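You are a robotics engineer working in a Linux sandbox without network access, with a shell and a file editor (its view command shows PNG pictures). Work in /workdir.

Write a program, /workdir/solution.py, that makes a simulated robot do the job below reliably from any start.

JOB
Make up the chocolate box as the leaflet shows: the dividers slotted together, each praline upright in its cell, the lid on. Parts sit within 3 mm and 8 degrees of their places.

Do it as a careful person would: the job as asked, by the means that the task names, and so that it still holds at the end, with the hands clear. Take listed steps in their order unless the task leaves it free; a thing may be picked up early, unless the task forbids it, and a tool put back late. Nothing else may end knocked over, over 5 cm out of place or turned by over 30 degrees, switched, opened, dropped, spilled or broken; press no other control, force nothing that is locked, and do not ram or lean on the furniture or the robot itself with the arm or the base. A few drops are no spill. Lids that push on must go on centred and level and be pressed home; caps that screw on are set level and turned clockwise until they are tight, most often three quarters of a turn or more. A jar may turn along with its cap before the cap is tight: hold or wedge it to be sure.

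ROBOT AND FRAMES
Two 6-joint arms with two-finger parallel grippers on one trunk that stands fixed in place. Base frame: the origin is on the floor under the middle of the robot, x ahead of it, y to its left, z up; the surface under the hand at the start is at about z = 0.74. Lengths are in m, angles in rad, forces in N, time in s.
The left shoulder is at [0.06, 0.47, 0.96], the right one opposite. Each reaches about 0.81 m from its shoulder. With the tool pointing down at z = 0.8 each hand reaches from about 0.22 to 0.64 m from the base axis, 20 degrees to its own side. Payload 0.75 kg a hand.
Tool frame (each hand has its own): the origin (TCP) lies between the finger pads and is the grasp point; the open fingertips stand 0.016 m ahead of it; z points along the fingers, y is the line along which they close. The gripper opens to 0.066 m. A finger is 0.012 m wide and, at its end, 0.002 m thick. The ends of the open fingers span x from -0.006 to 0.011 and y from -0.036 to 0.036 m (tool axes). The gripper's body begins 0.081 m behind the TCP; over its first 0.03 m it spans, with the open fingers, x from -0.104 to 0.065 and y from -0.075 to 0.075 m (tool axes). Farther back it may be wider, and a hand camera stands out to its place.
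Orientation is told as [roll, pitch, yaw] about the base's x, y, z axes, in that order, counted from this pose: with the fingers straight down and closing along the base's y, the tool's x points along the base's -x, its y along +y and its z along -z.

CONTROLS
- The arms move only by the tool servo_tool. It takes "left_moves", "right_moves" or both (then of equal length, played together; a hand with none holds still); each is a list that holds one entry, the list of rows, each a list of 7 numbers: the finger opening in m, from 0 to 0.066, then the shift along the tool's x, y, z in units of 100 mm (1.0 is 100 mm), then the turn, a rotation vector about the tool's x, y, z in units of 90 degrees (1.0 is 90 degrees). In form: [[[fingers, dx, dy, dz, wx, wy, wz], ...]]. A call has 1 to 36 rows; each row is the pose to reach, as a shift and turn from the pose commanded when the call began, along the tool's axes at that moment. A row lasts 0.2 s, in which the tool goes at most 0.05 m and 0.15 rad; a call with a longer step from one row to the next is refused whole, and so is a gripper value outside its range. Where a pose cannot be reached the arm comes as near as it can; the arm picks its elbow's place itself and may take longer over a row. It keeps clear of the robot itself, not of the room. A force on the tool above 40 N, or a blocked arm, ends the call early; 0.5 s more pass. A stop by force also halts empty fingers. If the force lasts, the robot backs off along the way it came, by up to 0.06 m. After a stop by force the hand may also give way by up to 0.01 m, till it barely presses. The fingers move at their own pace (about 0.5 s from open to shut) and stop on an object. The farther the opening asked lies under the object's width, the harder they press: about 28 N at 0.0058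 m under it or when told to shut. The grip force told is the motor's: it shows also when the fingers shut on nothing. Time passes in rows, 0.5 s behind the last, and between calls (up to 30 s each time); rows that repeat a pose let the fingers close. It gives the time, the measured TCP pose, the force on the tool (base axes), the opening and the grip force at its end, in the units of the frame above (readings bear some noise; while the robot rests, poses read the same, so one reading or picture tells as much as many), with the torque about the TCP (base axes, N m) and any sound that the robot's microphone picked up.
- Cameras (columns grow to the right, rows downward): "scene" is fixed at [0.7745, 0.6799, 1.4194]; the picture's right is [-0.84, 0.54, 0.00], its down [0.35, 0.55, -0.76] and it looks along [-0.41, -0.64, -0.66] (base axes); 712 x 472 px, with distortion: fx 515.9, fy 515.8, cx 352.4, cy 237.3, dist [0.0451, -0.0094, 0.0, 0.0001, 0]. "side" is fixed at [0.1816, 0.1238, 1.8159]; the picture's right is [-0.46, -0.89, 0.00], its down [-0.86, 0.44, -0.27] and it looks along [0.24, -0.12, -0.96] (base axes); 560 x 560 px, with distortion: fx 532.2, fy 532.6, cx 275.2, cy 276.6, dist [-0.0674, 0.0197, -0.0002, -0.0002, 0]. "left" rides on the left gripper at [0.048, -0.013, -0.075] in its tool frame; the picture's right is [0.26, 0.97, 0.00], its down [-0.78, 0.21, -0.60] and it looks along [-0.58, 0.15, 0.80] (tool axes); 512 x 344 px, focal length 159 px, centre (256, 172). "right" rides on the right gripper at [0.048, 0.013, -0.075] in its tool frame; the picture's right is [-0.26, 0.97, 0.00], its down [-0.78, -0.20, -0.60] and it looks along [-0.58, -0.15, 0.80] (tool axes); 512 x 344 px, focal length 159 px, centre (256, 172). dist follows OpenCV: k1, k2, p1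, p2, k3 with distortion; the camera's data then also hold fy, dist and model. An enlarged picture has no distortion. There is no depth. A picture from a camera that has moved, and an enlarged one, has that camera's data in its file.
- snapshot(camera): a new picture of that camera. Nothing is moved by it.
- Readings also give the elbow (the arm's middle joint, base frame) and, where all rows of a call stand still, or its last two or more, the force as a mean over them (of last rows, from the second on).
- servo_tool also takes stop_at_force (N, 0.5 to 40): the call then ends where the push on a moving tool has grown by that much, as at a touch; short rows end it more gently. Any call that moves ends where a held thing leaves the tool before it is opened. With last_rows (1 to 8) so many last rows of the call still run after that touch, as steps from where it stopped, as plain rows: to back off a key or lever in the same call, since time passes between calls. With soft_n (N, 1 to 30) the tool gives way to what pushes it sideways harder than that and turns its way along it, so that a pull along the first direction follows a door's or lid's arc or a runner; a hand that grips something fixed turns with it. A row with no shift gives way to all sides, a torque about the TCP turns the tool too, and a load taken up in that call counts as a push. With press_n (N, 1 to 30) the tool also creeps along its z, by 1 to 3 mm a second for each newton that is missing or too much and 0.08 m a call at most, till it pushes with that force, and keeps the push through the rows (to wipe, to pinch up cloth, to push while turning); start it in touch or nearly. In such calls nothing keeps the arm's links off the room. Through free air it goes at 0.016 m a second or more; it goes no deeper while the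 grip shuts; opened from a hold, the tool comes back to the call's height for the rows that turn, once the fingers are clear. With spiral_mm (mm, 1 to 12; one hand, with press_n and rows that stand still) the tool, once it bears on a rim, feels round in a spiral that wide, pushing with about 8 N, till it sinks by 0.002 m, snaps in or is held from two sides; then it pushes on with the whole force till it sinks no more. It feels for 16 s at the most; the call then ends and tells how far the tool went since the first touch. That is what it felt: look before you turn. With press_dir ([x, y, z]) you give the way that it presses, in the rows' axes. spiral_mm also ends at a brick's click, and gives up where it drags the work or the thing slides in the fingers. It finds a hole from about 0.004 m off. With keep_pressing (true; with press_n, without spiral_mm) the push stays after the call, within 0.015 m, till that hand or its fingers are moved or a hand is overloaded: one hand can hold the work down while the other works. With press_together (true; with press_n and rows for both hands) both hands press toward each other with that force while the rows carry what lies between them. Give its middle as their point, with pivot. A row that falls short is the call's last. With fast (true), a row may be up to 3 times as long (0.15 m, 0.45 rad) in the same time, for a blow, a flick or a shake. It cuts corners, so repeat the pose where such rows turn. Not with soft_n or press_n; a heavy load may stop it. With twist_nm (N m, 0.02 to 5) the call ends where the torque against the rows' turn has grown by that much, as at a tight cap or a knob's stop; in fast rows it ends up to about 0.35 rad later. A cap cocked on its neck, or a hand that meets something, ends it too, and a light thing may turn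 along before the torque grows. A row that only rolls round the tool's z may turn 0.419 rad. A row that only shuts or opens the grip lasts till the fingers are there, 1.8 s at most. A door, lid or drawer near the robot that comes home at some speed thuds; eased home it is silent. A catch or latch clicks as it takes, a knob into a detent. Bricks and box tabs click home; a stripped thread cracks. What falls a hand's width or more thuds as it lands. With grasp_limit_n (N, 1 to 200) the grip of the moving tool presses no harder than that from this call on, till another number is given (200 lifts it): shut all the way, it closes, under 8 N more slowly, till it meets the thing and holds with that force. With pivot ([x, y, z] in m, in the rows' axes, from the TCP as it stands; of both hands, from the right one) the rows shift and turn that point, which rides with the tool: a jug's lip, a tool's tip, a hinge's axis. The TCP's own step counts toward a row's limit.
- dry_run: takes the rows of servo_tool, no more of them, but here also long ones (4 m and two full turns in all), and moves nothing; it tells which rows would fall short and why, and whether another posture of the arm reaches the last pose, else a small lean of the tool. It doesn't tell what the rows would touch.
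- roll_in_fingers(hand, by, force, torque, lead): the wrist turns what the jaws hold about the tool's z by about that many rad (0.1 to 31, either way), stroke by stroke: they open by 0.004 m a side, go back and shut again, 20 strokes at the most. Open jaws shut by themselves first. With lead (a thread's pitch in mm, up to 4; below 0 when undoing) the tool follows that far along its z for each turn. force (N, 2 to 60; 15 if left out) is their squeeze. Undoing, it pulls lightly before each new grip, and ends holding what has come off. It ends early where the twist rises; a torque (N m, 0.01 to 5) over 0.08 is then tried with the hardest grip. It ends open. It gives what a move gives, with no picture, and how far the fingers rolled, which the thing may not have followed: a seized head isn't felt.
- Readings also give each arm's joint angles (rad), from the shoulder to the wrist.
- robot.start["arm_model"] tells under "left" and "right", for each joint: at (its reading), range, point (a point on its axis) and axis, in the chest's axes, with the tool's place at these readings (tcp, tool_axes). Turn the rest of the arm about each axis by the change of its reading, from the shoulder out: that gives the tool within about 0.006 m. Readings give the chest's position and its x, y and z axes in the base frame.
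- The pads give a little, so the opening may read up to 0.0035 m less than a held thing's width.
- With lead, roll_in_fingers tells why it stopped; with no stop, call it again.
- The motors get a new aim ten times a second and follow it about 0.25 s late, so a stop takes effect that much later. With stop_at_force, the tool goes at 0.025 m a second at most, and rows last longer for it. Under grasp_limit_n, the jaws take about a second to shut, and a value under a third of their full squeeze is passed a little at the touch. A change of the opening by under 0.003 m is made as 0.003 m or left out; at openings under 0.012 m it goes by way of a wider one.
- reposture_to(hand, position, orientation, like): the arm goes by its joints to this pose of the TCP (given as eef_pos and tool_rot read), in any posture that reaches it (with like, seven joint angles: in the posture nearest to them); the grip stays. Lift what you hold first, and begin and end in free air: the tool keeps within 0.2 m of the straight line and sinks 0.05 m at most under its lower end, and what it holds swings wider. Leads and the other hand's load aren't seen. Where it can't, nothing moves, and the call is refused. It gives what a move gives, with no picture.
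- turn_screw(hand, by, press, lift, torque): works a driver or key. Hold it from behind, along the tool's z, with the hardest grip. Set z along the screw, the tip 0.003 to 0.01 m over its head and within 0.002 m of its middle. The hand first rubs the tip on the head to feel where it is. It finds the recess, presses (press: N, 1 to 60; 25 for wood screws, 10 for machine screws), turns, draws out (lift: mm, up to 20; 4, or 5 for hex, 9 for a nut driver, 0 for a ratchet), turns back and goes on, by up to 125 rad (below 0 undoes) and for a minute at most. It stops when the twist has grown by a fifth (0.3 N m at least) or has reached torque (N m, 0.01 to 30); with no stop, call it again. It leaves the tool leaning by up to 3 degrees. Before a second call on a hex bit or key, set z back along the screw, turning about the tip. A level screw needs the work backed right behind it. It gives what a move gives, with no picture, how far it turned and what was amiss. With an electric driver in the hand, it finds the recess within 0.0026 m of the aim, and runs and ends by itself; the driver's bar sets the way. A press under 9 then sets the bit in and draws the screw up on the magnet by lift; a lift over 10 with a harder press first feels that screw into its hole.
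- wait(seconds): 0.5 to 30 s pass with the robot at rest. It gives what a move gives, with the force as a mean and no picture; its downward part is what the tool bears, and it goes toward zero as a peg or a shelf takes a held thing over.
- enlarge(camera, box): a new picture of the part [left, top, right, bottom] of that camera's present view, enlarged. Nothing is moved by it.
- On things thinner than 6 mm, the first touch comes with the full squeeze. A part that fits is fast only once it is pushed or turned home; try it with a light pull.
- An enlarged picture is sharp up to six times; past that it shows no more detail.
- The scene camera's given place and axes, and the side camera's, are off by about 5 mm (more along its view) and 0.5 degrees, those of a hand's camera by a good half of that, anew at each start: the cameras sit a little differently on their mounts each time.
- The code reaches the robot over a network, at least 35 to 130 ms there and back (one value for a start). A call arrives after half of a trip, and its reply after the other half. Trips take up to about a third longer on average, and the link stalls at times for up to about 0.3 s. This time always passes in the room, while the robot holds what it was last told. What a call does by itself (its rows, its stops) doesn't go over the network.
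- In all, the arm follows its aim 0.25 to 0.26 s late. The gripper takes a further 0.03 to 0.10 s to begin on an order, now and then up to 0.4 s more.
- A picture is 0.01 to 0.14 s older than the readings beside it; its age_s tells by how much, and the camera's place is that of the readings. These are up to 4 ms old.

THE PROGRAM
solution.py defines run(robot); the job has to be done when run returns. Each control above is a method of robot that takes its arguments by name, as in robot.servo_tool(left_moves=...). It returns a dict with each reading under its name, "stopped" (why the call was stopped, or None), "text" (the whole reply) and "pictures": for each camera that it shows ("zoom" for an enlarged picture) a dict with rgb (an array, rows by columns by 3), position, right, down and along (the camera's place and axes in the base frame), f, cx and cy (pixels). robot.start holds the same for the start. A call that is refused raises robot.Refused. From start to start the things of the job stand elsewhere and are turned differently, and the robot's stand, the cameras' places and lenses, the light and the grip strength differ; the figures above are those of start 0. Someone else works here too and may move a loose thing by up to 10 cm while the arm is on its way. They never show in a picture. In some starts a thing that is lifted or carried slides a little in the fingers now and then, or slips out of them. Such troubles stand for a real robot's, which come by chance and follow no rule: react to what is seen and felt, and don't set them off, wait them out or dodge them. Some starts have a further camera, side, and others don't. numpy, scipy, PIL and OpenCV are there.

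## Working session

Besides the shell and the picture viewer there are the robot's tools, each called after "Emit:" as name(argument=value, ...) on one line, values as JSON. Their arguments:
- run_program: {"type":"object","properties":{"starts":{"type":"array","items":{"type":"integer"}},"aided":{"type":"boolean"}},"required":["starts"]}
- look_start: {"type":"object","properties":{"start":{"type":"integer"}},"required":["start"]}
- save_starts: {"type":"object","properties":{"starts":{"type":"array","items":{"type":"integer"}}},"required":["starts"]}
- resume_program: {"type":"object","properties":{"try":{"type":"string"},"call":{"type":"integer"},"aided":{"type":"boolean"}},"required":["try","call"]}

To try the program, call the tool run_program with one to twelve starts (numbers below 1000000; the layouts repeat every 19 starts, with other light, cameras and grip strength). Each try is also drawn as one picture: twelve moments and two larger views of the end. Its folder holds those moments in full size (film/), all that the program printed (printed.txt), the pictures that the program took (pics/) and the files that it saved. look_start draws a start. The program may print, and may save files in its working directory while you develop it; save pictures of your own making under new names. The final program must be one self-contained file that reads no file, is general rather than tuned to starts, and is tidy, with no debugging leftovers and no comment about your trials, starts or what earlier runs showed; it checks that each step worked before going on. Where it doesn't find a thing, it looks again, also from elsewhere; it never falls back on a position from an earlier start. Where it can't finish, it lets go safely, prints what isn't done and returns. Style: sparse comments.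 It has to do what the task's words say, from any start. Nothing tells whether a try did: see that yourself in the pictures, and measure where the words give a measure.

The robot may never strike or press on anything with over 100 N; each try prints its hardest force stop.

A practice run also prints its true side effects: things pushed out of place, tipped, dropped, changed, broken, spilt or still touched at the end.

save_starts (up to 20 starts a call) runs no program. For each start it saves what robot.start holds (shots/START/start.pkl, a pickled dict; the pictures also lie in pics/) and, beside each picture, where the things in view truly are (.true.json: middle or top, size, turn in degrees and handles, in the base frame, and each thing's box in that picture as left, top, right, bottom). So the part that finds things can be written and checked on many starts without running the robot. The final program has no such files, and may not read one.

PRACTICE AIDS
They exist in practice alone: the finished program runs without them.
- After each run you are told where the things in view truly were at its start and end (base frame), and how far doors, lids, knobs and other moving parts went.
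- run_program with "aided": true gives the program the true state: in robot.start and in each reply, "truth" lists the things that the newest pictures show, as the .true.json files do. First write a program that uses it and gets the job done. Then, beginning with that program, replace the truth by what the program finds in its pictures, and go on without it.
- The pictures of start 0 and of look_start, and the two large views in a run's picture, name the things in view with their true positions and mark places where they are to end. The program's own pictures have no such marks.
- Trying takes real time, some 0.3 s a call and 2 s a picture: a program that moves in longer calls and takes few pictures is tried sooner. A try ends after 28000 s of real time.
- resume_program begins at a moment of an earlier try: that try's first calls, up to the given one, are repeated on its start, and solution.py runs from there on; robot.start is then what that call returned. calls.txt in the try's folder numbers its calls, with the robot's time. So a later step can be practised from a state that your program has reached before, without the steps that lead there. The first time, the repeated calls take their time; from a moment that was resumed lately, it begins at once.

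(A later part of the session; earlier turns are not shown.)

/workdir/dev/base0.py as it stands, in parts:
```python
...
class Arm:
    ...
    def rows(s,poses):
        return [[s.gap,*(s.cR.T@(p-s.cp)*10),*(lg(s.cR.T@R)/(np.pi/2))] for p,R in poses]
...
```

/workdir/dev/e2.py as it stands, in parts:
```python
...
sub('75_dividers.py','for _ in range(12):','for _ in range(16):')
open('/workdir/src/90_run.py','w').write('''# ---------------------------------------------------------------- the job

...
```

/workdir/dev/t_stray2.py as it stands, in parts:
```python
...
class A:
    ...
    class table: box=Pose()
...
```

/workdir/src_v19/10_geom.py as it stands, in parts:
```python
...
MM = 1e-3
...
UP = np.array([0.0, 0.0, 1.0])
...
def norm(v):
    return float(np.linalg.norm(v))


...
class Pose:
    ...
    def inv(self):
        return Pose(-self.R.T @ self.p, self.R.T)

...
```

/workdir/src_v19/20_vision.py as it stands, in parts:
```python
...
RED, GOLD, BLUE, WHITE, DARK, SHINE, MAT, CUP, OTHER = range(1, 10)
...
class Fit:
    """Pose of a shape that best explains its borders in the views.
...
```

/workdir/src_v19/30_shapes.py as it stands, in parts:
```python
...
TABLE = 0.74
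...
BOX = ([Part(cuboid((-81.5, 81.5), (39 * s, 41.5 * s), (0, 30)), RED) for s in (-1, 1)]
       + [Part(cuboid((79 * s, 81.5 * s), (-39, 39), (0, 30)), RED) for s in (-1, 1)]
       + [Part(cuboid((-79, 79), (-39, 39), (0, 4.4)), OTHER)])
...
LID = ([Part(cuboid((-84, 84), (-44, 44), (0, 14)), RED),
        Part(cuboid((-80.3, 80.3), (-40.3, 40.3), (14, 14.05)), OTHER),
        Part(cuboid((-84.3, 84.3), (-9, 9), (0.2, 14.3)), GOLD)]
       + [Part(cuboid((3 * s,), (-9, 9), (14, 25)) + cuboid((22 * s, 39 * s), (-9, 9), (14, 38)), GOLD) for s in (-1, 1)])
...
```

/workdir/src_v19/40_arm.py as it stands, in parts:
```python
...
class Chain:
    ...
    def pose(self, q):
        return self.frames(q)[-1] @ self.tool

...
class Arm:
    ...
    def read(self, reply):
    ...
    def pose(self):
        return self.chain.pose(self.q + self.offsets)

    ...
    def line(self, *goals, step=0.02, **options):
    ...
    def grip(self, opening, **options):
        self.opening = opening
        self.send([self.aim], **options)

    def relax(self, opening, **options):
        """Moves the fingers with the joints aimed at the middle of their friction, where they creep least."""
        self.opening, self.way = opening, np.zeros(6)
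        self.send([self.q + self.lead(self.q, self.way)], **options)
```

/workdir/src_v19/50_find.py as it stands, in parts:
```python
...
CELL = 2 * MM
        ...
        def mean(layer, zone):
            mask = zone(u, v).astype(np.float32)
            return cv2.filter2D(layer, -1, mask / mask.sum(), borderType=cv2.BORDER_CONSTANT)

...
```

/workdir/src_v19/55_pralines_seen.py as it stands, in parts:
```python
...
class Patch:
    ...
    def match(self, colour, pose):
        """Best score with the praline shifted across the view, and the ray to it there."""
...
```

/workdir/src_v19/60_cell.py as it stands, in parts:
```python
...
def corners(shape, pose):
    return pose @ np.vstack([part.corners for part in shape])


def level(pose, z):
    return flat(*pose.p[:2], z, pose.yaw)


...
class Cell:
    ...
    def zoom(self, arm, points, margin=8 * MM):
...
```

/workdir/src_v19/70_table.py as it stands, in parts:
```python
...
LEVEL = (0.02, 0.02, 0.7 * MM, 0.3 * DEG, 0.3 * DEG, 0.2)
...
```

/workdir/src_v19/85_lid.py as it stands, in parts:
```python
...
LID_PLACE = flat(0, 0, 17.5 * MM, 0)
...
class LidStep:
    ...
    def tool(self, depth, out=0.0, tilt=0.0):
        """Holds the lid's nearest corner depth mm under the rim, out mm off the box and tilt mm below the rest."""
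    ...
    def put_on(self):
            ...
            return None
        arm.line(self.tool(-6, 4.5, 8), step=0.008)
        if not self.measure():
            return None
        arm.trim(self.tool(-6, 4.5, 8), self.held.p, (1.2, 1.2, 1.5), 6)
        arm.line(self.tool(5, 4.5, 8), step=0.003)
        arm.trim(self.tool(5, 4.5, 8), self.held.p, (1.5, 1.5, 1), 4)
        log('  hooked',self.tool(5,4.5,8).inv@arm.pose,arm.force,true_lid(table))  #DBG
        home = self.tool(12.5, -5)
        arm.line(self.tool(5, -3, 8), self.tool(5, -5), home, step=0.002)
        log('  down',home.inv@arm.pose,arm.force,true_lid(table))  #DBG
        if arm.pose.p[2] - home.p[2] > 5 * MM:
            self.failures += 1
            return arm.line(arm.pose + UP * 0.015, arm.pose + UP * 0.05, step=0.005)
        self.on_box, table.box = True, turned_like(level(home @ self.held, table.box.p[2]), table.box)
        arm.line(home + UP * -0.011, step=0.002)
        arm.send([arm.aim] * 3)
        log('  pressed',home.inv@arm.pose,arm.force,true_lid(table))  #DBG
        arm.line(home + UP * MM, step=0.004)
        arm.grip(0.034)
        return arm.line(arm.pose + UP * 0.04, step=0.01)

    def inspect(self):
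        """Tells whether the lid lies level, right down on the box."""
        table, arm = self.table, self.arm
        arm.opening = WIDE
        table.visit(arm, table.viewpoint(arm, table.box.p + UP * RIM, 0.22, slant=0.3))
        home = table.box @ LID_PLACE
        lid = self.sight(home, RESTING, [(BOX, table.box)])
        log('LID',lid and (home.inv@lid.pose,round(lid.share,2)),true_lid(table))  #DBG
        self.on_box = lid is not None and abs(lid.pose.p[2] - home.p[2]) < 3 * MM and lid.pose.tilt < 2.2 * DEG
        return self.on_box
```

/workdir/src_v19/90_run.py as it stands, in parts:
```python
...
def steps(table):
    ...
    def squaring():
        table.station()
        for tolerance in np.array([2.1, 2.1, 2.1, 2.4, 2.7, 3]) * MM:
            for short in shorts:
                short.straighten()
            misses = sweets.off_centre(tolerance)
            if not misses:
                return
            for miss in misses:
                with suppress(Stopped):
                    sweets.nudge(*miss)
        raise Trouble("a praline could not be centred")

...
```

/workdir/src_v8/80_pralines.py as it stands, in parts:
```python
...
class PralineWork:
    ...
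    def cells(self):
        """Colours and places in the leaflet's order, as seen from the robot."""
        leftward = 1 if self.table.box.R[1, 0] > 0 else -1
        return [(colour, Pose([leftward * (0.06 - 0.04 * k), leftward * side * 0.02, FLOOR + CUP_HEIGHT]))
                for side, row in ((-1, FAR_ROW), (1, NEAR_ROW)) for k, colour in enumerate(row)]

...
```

```bash
cd /workdir && ls runs | sed 's/_start.*//' | uniq -c | tail -28 | tr '\n' ';'; echo; for r in 037 040 041 043 050 052 055 060; do echo $r $(ls runs/${r}_start*/log.txt 2>/dev/null | wc -l) $(wc -l < dev/r$r.txt); done; grep -h "^ CELL" runs/052_start*/log.txt | head -10; cat dev/q1.py | head -40
```

```text
      8 033;      8 034;     12 035;      6 036;     12 037;      1 038;      6 039;     12 040;     12 041;      3 042;     12 043;     12 045;     12 046;      8 047;      8 048;      8 049;     12 050;      1 051;     12 052;     12 053;      8 054;      8 055;     12 056;      1 058;     10 059;     12 060;     10 061;     12 062;
037 12 12
040 12 11
041 0 11
043 12 11
050 0 12
052 12 12
055 8 7
060 0 12
 CELL 1 183 184 [-60.  20.] [ 0.77 -0.01  0.01] 0.83 105 
 CELL 2 183 184 [-20.  20.] [0.69 0.11 0.23] 0.52 74 
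 CELL 3 183 184 [20. 20.] [-0.68  0.64 -0.01] 0.52 88 
 CELL 4 183 184 [60. 20.] [0.8  0.84 0.06] 0.55 78 
 CELL 3 183 184 [-60. -20.] [-0.19 -0.08 -0.03] 0.6 87 
 CELL 4 183 184 [-20. -20.] [ 0.06 -0.27 -0.15] 0.5 66 
 CELL 2 183 184 [ 20. -20.] [-0.07  0.26  0.02] 0.38 39 
 CELL 1 183 184 [ 60. -20.] [-1.35  0.1  -0.17] 0.71 92 
 CELL 1 178 179 [-60.  20.] [-0.61 -1.31 -0.04] 0.63 93 
 CELL 2 178 179 [-20.  20.] [-1.01 -0.1  -0.06] 0.5 71 
from dbg import *
import json
def pic(run,n):
    f=glob.glob(f'/workdir/runs/{run}/pics/{n:03d}_*.png')[0]; p=json.load(open(f[:-3]+'json')); p['rgb']=cv2.imread(f)[...,::-1]; v=View(p); v.n=n
    v.rgb*=1; v.hidden=hand_coloured(v.rgb)*0
    return v
run='060_start267'
B=flat(.367,.037,TABLE,-np.pi/2)
packed=[(LONG,LONG_PLACE)]+[(SHORT,p) for p in SHORT_PLACES]+[(PRALINE[c],p) for c,p in FILLING]
def boxed(n):
    v=pic(run,n)
    fits=[]
    for dx,dy in product((-20,0,20),(-20,0,20)):
        g=B+np.array([dx,dy,0])*MM
        f=Fit([v],BOX,g,[RED],FREE,(20,12,6,3),4*MM); fits.append(f)
    f=max(fits,key=lambda f:f.count*f.share**2)
    f=Fit([v],BOX,f.pose,[RED],FREE,(4,2,1),others=[(s,f.pose@p) for s,p in packed])
    v.pose=f.pose.inv@v.pose; print(n,f.pose,round(f.share,2),f.count); return v
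def cell(views,c,place):
    others=[(BOX,Pose())]+[(s,at) for s,at in packed if norm(at.p-place.p)>MM]
    return Fit(views,PRALINE[c],place,[CUP,c],IN_CELL,(6,3,1.5,1),others=others)
T=np.array([(387,98),(387,59),(388,19),(387,-22),(349,98),(348,59),(348,21),(348,-22)])
print('true',np.array([(B.inv@np.r_[t*MM,0]-p.p)[:2]*1e3 for t,(c,p) in zip(T,FILLING)]).round(1).tolist())
ims=[]
for a,b in ((597,598),(713,714),(747,748),(751,752)):
    V=[boxed(a),boxed(b)]
    for views in (V,V[:1],V[1:]):
        F=[cell(views,c,p) for c,p in FILLING]
        print([v.n for v in views],' '.join('(%4.1f %4.1f|%.2f)'%(*((f.pose.p-p.p)[:2]*1e3),f.share) for f,(c,p) in zip(F,FILLING)))
        if len(views)==2 and a==747: ims+=[draw(v,[(PRALINE[c],f.pose) for f,(c,p) in zip(F,FILLING)]+[(BOX,Pose())],F,k=2) for v in views]
mont(ims,2)
```

```bash
cd /workdir && cat > dev/y2.py <<'E'
import re,glob,sys,numpy as np
np.set_printoptions(precision=1,suppress=True,linewidth=200)
fl=lambda s:[float(x) for x in s.replace(',',' ').split()]
C='RGBWBWGR'; cells=np.array([(40*k-60,y) for y in (20,-20) for k in range(4)])
D=[];M=[];T=[]
for run in ('037','040','043','052','055'):
  for l in open(f'dev/r{run}.txt'):
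    v=fl(l.replace('|',' '))
    if not v: continue
    s,bx,by,yaw=v[:4]; P=np.array(v[4:]).reshape(-1,2); a=np.radians(yaw)
    if np.sin(a)>0: a+=np.pi
    R=np.array([[np.cos(a),-np.sin(a)],[np.sin(a),np.cos(a)]]); L=(P-[bx,by])@R
    idx=[np.linalg.norm(L-c,axis=1).argmin() for c in cells]; E=L[idx]-cells
    log=open(f'runs/{run}_start{int(s)}/log.txt').read().splitlines()
    m=[np.array(fl(re.match(r" CELL \d \d+ \d+ \[[^\]]*\] \[([^\]]*)\]",x)[1])[:2]) for x in log if x.startswith(' CELL')][-8:]
    if len(m)<8: continue
    m=np.array(m); d=E-m
    rot=(d[:,1]*cells[:,0]-d[:,0]*cells[:,1]).sum()/(cells**2).sum(); rot=np.clip(rot,-.0087,.0087); d=d-rot*np.c_[-cells[:,1],cells[:,0]]
    print(run,int(s),'yaw',round(np.degrees(a))%360-360,'mean box',d.mean(0),'base',d.mean(0)@R.T,'sd',d.std(0),'max meas %.1f true %.1f'%(np.linalg.norm(m,axis=1).max(),np.linalg.norm(m+d,axis=1).max()),'nudges',sum('NUDGE' in x for x in log))
    D.append(d); M.append(m); T.append(d@R.T)
D,M,T=map(np.array,(D,M,T))
np.set_printoptions(precision=2)
print('box axes mean',D.mean((0,1)),'run sd',D.mean(1).std(0),'within',(D-D.mean(1,keepdims=True)).std((0,1)))
print('base axes mean',T.mean((0,1)),'run sd',T.mean(1).std(0))
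print('per cell',D.mean(0).tolist())
print('meas mean',M.mean((0,1)),'sd',M.std((0,1)), 'per cell',M.mean(0).round(2).tolist())
print('slope',[np.polyfit(M[...,k].ravel(),D[...,k].ravel(),1) for k in (0,1)])
E
python3 dev/y2.py
```

```text
037 135 yaw -89 mean box [0.6 0.2] base [ 0.2 -0.6] sd [1.  1.1] max meas 1.4 true 1.8 nudges 0
037 136 yaw -30 mean box [-0.1 -0.5] base [-0.3 -0.4] sd [0.8 1.2] max meas 1.4 true 1.6 nudges 0
037 137 yaw -30 mean box [0.8 0. ] base [ 0.7 -0.4] sd [1.1 1.2] max meas 1.3 true 1.4 nudges 0
037 138 yaw -92 mean box [0.6 1.2] base [ 1.2 -0.6] sd [1.4 1.3] max meas 2.0 true 1.6 nudges 0
037 139 yaw -32 mean box [0.3 0.3] base [0.4 0.1] sd [0.8 1.5] max meas 1.6 true 1.3 nudges 1
037 140 yaw -30 mean box [0.2 0.3] base [0.3 0.2] sd [0.3 0.5] max meas 1.4 true 1.4 nudges 0
037 141 yaw -30 mean box [-0.5  0.6] base [-0.1  0.7] sd [1.1 2.5] max meas 2.4 true 2.5 nudges 2
037 142 yaw -91 mean box [0.5 1.7] base [ 1.7 -0.5] sd [1. 1.] max meas 1.3 true 2.3 nudges 0
037 143 yaw -91 mean box [-0.1  0.8] base [0.9 0.1] sd [1.4 1. ] max meas 1.2 true 2.2 nudges 0
037 144 yaw -29 mean box [0.2 0.7] base [0.5 0.5] sd [0.4 0.4] max meas 1.2 true 1.5 nudges 0
037 145 yaw -30 mean box [ 1.3 -0.4] base [ 0.9 -1. ] sd [1.6 1.4] max meas 2.2 true 2.6 nudges 1
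037 146 yaw -30 mean box [-0.6  0.1] base [-0.4  0.4] sd [0.4 0.3] max meas 2.1 true 2.0 nudges 0
040 147 yaw -89 mean box [-0.2 -0.6] base [-0.6  0.2] sd [0.7 0.6] max meas 1.4 true 2.2 nudges 0
040 148 yaw -22 mean box [-0.4  0.2] base [-0.3  0.3] sd [0.6 0.6] max meas 2.1 true 2.3 nudges 1
040 149 yaw -90 mean box [-0.3  0.5] base [0.5 0.3] sd [0.4 0.2] max meas 2.1 true 2.3 nudges 0
040 150 yaw -68 mean box [-0.3  1.1] base [0.9 0.7] sd [0.4 0.5] max meas 1.7 true 1.6 nudges 0
040 151 yaw -30 mean box [0.7 0.1] base [ 0.7 -0.2] sd [0.4 0.3] max meas 2.0 true 2.4 nudges 0
040 152 yaw -91 mean box [0.  0.4] base [ 0.4 -0. ] sd [0.4 0.4] max meas 2.0 true 1.8 nudges 0
040 153 yaw -90 mean box [0.1 0.5] base [ 0.5 -0.1] sd [0.6 0.6] max meas 2.0 true 2.4 nudges 6
040 154 yaw -91 mean box [0.5 0.3] base [ 0.3 -0.5] sd [0.6 0.5] max meas 2.2 true 2.4 nudges 0
040 158 yaw -31 mean box [0.5 0.1] base [ 0.4 -0.1] sd [0.6 0.7] max meas 2.1 true 2.4 nudges 0
040 160 yaw -29 mean box [-0.3 -0.1] base [-0.3  0.1] sd [0.4 0.5] max meas 1.1 true 1.4 nudges 0
040 168 yaw -91 mean box [-0.2  0.4] base [0.4 0.2] sd [0.3 0.6] max meas 1.3 true 1.3 nudges 0
043 181 yaw -89 mean box [-0.   0.1] base [0.1 0. ] sd [0.4 0.6] max meas 1.5 true 1.7 nudges 0
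043 182 yaw -30 mean box [0.4 0.1] base [ 0.4 -0.1] sd [0.6 0.3] max meas 1.5 true 1.8 nudges 0
043 184 yaw -30 mean box [-0.5  0.3] base [-0.3  0.5] sd [0.4 0.4] max meas 1.6 true 1.5 nudges 0
043 185 yaw -91 mean box [ 0.4 -0. ] base [-0.  -0.4] sd [0.3 0.3] max meas 1.1 true 0.9 nudges 1
043 186 yaw -23 mean box [ 0.6 -0.4] base [ 0.4 -0.6] sd [0.6 0.5] max meas 1.9 true 1.7 nudges 0
043 187 yaw -89 mean box [-0.1 -0.1] base [-0.1  0.1] sd [0.6 0.3] max meas 1.7 true 1.3 nudges 1
043 188 yaw -66 mean box [0.1 0.2] base [0.2 0. ] sd [0.4 0.4] max meas 1.5 true 1.4 nudges 1
043 189 yaw -32 mean box [ 0.2 -0.1] base [ 0.1 -0.2] sd [0.3 0.5] max meas 2.0 true 0.8 nudges 1
043 190 yaw -90 mean box [0.3 0.2] base [ 0.2 -0.3] sd [0.5 0.5] max meas 1.3 true 2.0 nudges 1
043 192 yaw -90 mean box [-0.5  0.3] base [0.3 0.5] sd [0.2 0.2] max meas 0.9 true 1.0 nudges 0
043 193 yaw -30 mean box [ 0.4 -0.1] base [ 0.3 -0.3] sd [0.6 0.4] max meas 1.1 true 1.4 nudges 0
052 227 yaw -31 mean box [0.2 0.4] base [0.4 0.2] sd [0.4 0.5] max meas 1.4 true 1.3 nudges 0
052 228 yaw -90 mean box [0.2 0.7] base [ 0.7 -0.2] sd [0.5 0.3] max meas 1.4 true 1.5 nudges 0
052 229 yaw -90 mean box [0.6 0.5] base [ 0.5 -0.6] sd [0.4 0.3] max meas 1.8 true 1.9 nudges 1
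052 230 yaw -90 mean box [0.4 0.2] base [ 0.2 -0.4] sd [0.4 0.4] max meas 0.9 true 1.8 nudges 0
052 231 yaw -30 mean box [0.1 0.3] base [0.3 0.2] sd [0.4 0.5] max meas 1.1 true 1.4 nudges 0
052 232 yaw -31 mean box [0.1 0.4] base [0.3 0.2] sd [0.4 0.5] max meas 1.5 true 1.8 nudges 0
052 233 yaw -90 mean box [-0.2  0.1] base [0.1 0.2] sd [0.3 0.3] max meas 1.4 true 1.7 nudges 0
052 234 yaw -30 mean box [0.4 0.2] base [ 0.5 -0. ] sd [0.5 0.6] max meas 1.3 true 1.9 nudges 0
052 236 yaw -30 mean box [0.5 0.1] base [ 0.5 -0.1] sd [0.6 0.4] max meas 1.5 true 1.1 nudges 0
052 237 yaw -90 mean box [0.6 0.1] base [ 0.1 -0.6] sd [0.5 0.6] max meas 1.3 true 1.4 nudges 0
052 238 yaw -91 mean box [0.8 1.4] base [ 1.3 -0.8] sd [0.4 0.4] max meas 1.6 true 2.6 nudges 0
052 239 yaw -30 mean box [ 0.4 -0.2] base [ 0.3 -0.4] sd [0.3 0.5] max meas 2.0 true 2.5 nudges 8
055 246 yaw -31 mean box [0.1 0.4] base [0.3 0.3] sd [0.3 0.5] max meas 1.6 true 2.2 nudges 0
055 301 yaw -29 mean box [ 0.5 -0.1] base [ 0.4 -0.3] sd [0.4 0.4] max meas 1.4 true 1.4 nudges 0
055 302 yaw -82 mean box [-0.1  0.9] base [0.8 0.2] sd [0.4 0.4] max meas 1.7 true 2.5 nudges 0
055 306 yaw -67 mean box [-0.2  0.1] base [-0.   0.2] sd [0.3 0.5] max meas 1.6 true 1.4 nudges 1
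055 308 yaw -53 mean box [0.2 0.3] base [0.3 0. ] sd [0.6 0.3] max meas 1.9 true 1.7 nudges 0
055 309 yaw -7 mean box [ 0.5 -0.3] base [ 0.4 -0.4] sd [0.5 0.5] max meas 1.5 true 2.5 nudges 1
055 310 yaw -91 mean box [-0.1 -0.1] base [-0.1  0.1] sd [0.4 0.6] max meas 1.6 true 1.5 nudges 0
box axes mean [0.18 0.26] run sd [0.4  0.44] within [0.63 0.72]
base axes mean [ 0.34 -0.07] run sd [0.43 0.39]
per cell [[-0.09273842215056714, 0.08247531741583178], [-0.08973367195823179, 0.3341466529238482], [0.03626591244393388, -0.2997295549465396], [0.2760495478910772, 0.1369965118396967], [0.5649304795191097, 0.6300242031872084], [0.033836817082762136, 0.5102799666592853], [0.2670937269985864, 0.37239105894332747], [0.4569125058397106, 0.3389204731340788]]
meas mean [ 0.06 -0.07] sd [0.65 0.74] per cell [[0.14, -0.3], [0.21, -0.21], [0.11, 0.1], [-0.03, -0.12], [-0.03, -0.37], [0.23, 0.15], [-0.02, 0.2], [-0.11, 0.01]]
slope [array([-0.48,  0.21]), array([-0.51,  0.23])]
```

```bash
cd /workdir && cat > dev/y3.py <<'E'
import re,glob,sys,numpy as np
np.set_printoptions(precision=2,suppress=True,linewidth=200)
fl=lambda s:[float(x) for x in s.replace(',',' ').split()]
A=[];B=[];Y=[]
for f in sorted(glob.glob('runs/0[3-6]*_start*/log.txt')):
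    L=open(f).read().splitlines(); rows=[]; yaw=None
    for l in L:
        if l.startswith('  watch'):
            m=re.match(r"  watch \d+ <\[([^\]]*)\] \[([^\]]*)\]",l); yaw=fl(m[2])[2]
        m=re.match(r" CELL \d \d+ \d+ \[([^\]]*)\] \[([^\]]*)\].*'TRUE', \(\[([^\]]*)\]",l)
        if m: rows.append([*fl(m[1]),*fl(m[2])[:2],*fl(m[3]),yaw])
    if len(rows)>=8:
        r=np.array(rows[:8]); d=r[:,4:6]-r[:,2:4]; a=np.radians(r[0,6]); R=np.array([[np.cos(a),-np.sin(a)],[np.sin(a),np.cos(a)]])
        if np.abs(d).max()>3: continue
        A.append(d); B.append(d@R.T); Y.append(r[0,6])
A,B,Y=map(np.array,(A,B,Y)); print(len(A))
print('box',A.mean((0,1)),'base',B.mean((0,1)),'run sd',B.mean(1).std(0),'within',(B-B.mean(1,keepdims=True)).std((0,1)))
for lo,hi in ((-100,-75),(-75,-45),(-45,0)):
    k=(Y>lo)&(Y<=hi); print(lo,hi,k.sum(),'base',B[k].mean((0,1)),'per cell box',A[k].mean(0).round(1).tolist())
E
python3 dev/y3.py
```

```text
63
box [ 0.04 -0.02] base [0.07 0.02] run sd [0.32 0.32] within [0.46 0.51]
-100 -75 10 base [ 0.15 -0.12] per cell box [[0.2, 0.4], [0.1, 0.2], [-0.0, -0.4], [-0.1, 0.2], [0.7, 0.4], [0.1, 0.3], [-0.1, 0.3], [0.1, 0.1]]
-75 -45 5 base [-0.1  -0.16] per cell box [[-0.2, 0.3], [-0.1, -0.1], [0.1, -0.8], [-0.2, -0.1], [0.9, 0.1], [0.1, -0.1], [0.0, -0.3], [0.1, -0.1]]
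-45 0 15 base [0.08 0.05] per cell box [[-0.3, 0.1], [0.0, 0.3], [0.1, -0.8], [-0.0, -0.1], [0.4, 0.9], [0.1, 0.1], [0.1, 0.3], [-0.1, -0.3]]
```

```bash
cd /workdir && cat > dev/y4.py <<'E'
import re,glob,sys,numpy as np
np.set_printoptions(precision=2,suppress=True,linewidth=200)
fl=lambda s:[float(x) for x in s.replace(',',' ').split()]
N=[];O=[]
for f in sorted(glob.glob('runs/0[4-6]*_start*/log.txt')):
    L=open(f).read().splitlines(); sets=[]; cur={}; nud=[]; sq=0
    for l in L:
        m=re.match(r" CELL \d \d+ \d+ \[([^\]]*)\] \[([^\]]*)\]",l)
        if m:
            cur[tuple(fl(m[1]))]=np.array(fl(m[2])[:2])
            if len(cur)==8: sets.append((cur,nud,sq)); cur={}; nud=[]; sq=0
        m=re.match(r"  NUDGE \d \[([^\]]*)\]",l)
        if m: nud.append(tuple(fl(m[1])))
        if l.startswith('  descent') or l.startswith('  squared'): sq+=1
    for (a,_,_),(b,nud,sq) in zip(sets,sets[1:]):
        if nud:
            for k in a:
                (N if k in nud else O).append((np.linalg.norm(a[k]),np.linalg.norm(b[k]),np.linalg.norm(a[k]-b[k]),sq,int(f[5:8])))
N,O=np.array(N),np.array(O)
for name,sel in (('all',N[:,3]>=0),('no squaring',N[:,3]==0),('before<2.8',N[:,0]<2.8)):
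    print(name,sel.sum(),'before',np.percentile(N[sel,0],[10,50,90]),'after',np.percentile(N[sel,1],[10,50,75,90,100]))
print('squared after nudge',(N[:,3]>0).mean())
print('others moved',len(O),np.percentile(O[:,2],[50,90,97,100]))
E
python3 dev/y4.py
```

```text
all 60 before [2.33 2.8  4.38] after [0.47 1.29 1.91 2.85 4.38]
no squaring 59 before [2.34 2.81 4.39] after [0.47 1.3  1.91 2.88 4.38]
before<2.8 30 before [2.31 2.57 2.74] after [0.43 1.11 1.63 1.91 2.56]
squared after nudge 0.016666666666666666
others moved 268 [0.13 0.41 0.7  1.06]
```

```bash
cd /workdir && for f in runs/055_start30*/log.txt runs/059_start30[1-4]/log.txt runs/052_start238/log.txt; do echo $f; grep -h "^  hooked\|^  down\|^  pressed\|^LID" $f | cut -c1-200; done
```

```text
runs/055_start301/log.txt
  hooked <[-0.2  0.3  0.4] [-0.   0.   0.2]> [ 0.4 -0.8  3.1] [([0.404, 0.121, 0.755], 150.0, 0), ([0.403, 0.129, 0.79], -30.0, 6)]
  down <[-1.2  0.8 -1.8] [ 0.1 -0.5  0. ]> [ 1.8 -0.4  4.9] [([0.408, 0.114, 0.755], 151.0, 0), ([0.408, 0.114, 0.776], -29.0, 1)]
  pressed <[-3.1  0.5  0.2] [ 0.3 -1.   0. ]> [-4.2  3.9 18.7] [([0.41, 0.113, 0.755], 151.0, 0), ([0.409, 0.112, 0.775], -29.0, 0)]
LID (<[2.2 0.6 1.1] [-0.1 -0.   0.1]>, 0.92) [([0.409, 0.113, 0.755], 151.0, 0), ([0.408, 0.113, 0.776], -29.0, 0)]
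runs/055_start302/log.txt
  hooked <[0.  0.4 0. ] [-0.1 -0.2  0.1]> [-0.5  2.1  3. ] [([0.269, 0.053, 0.755], -82.0, 0), ([0.262, 0.057, 0.79], -83.0, 6)]
  down <[ 0.2  0.1 -0.9] [ 0.1 -0.1  0.1]> [ 0.1 -1.4  4.5] [([0.274, 0.049, 0.755], -83.0, 0), ([0.274, 0.048, 0.776], -83.0, 0)]
  pressed <[-1.3  0.6  0.1] [-0.2 -0.5  0.2]> [-3.6  5.7 18.7] [([0.274, 0.048, 0.755], -83.0, 0), ([0.275, 0.047, 0.775], -83.0, 0)]
LID (<[ 1.5 -3.2  1.1] [0.2 0.  0.2]>, 0.88) [([0.271, 0.047, 0.755], -82.0, 0), ([0.271, 0.047, 0.776], -82.0, 0)]
runs/055_start304/log.txt
runs/055_start306/log.txt
  hooked <[ 0.3 -0.3  0.1] [0.  0.1 0.1]> [ 1.4 -1.6  3.2] [([0.335, 0.048, 0.755], -67.0, 0), ([0.325, 0.05, 0.79], -67.0, 6)]
  down <[-0.9  0.6 -1.3] [ 0.2 -0.5 -0.1]> [ 0.2 -0.3  5.3] [([0.341, 0.043, 0.755], -67.0, 0), ([0.341, 0.043, 0.776], -67.0, 1)]
  pressed <[-3.3  1.1  0.2] [-0.1 -1.2 -0.1]> [-2.7  4.2 18.9] [([0.343, 0.041, 0.755], -67.0, 0), ([0.343, 0.041, 0.775], -67.0, 0)]
LID (<[4.4 0.9 1.4] [0.1 0.1 0.2]>, 0.88) [([0.343, 0.04, 0.755], -67.0, 0), ([0.343, 0.041, 0.776], -67.0, 0)]
runs/055_start308/log.txt
  hooked <[ 1.   1.3 -0.2] [0.4 0.4 0.2]> [-3.7  3.9 -1.1] [([0.371, 0.094, 0.755], 126.0, 0), ([0.362, 0.096, 0.79], -54.0, 6)]
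  down <[-1.7  0.6 -1.2] [-0.2 -0.3  0.1]> [ 0.4 -1.7  6.1] [([0.379, 0.091, 0.755], 126.0, 0), ([0.379, 0.092, 0.776], -54.0, 0)]
  pressed <[-2.6  1.2  0.1] [-0.1 -0.9  0.1]> [-1.8  1.8 21.7] [([0.379, 0.091, 0.755], 126.0, 0), ([0.379, 0.091, 0.775], -54.0, 0)]
LID (<[ 2.2 -2.   1. ] [0.1 0.2 0.7]>, 0.95) [([0.378, 0.09, 0.755], 127.0, 0), ([0.377, 0.09, 0.776], -53.0, 0)]
runs/055_start309/log.txt
  hooked <[0.4 1.3 0.1] [-0.2 -0.  -0. ]> [ 0.5 -0.6  3.4] [([0.35, 0.046, 0.755], -7.0, 0), ([0.346, 0.054, 0.79], -7.0, 5)]
  down <[-1.1  0.7 -1.3] [0.4 0.  0. ]> [ 0.6 -0.6  4.6] [([0.356, 0.04, 0.755], -7.0, 0), ([0.356, 0.04, 0.776], -7.0, 0)]
  pressed <[-2.5 -1.2  0. ] [ 0.9 -0.7  0.2]> [ 0.5 -1.3 17.6] [([0.357, 0.039, 0.755], -7.0, 0), ([0.357, 0.038, 0.775], -7.0, 0)]
LID (<[ 2.4 -1.   0.8] [-0.1 -0.1 -0. ]>, 0.93) [([0.357, 0.039, 0.755], -7.0, 0), ([0.357, 0.039, 0.776], -7.0, 0)]
runs/059_start30[1-4]/log.txt
runs/052_start238/log.txt
  hooked <[ 0.  -0.5  0.4] [-0.2 -0.   0.2]> [  6.2 -10.6  -5.1] []
  down <[-1.4  0.4 -0.3] [-0.2 -0.5  0.3]> [ 3.3 -8.   8.4] []
  pressed <[-2.9  1.5 -0.2] [-0.4 -0.8  0.2]> [-4.1  6.1 19.6] []
LID (<[-0.9 -2.5  1.3] [-0.1 -0.1 -0.1]>, 0.89) []grep: runs/059_start30[1-4]/log.txt: No such file or directory
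```

```bash
cd /workdir && python3 - <<'E'
p='src/85_lid.py'; s=open(p).read()
a="""        arm.line(home + UP * MM, step=0.004)
        arm.grip(0.034)
        return arm.line(arm.pose + UP * 0.04, step=0.01)
"""
b="""        self.track('pressed',home)  #DBG
        arm.relax(0)
        self.track('relaxed',home)  #DBG
        arm.grip(0.034)
        self.track('opened',home)  #DBG
        return arm.line(arm.pose + UP * 0.04, step=0.01)

    def track(self,name,home):  #DBG
        v=self.table.zoom(self.table.right,corners(BOX,self.table.box)); self._b=getattr(self,'_b',None) or self.bridge.inv@self.table.box  #DBG
        f=Fit([v],BOX,level(self._b,TABLE),[RED],LEVEL,(8,4,2,1),others=[(LID,self.bridge.inv@self.arm.pose@self.held if name!='end' else self._b@LID_PLACE)]); self._b=f.pose  #DBG
        log('TRACK',name,f.pose,round(f.share,2),f.count,home and home.inv@self.arm.pose,self.arm.force)  #DBG
"""
assert a in s; s=s.replace(a,b)
s=s.replace("""        home = self.tool(12.5, -5)
""","""        home = self.tool(12.5, -5)
        self.track('hooked',home)  #DBG
""")
s=s.replace("""        if arm.pose.p[2] - home.p[2] > 5 * MM:
""","""        self.track('down',home)  #DBG
        if arm.pose.p[2] - home.p[2] > 5 * MM:
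""")
s=s.replace("""        home = table.box @ LID_PLACE
""","""        home = table.box @ LID_PLACE
        self.track('end',None)  #DBG
""")
open(p,'w').write(s)
p='src/90_run.py'; s=open(p).read()
s=s.replace("[2.1, 2.1, 2.1, 2.4, 2.7, 3]","[1.8, 1.8, 2, 2.2, 2.5, 3]"); open(p,'w').write(s)
E
python3 build.py dev
```

```text
2480 lines
```

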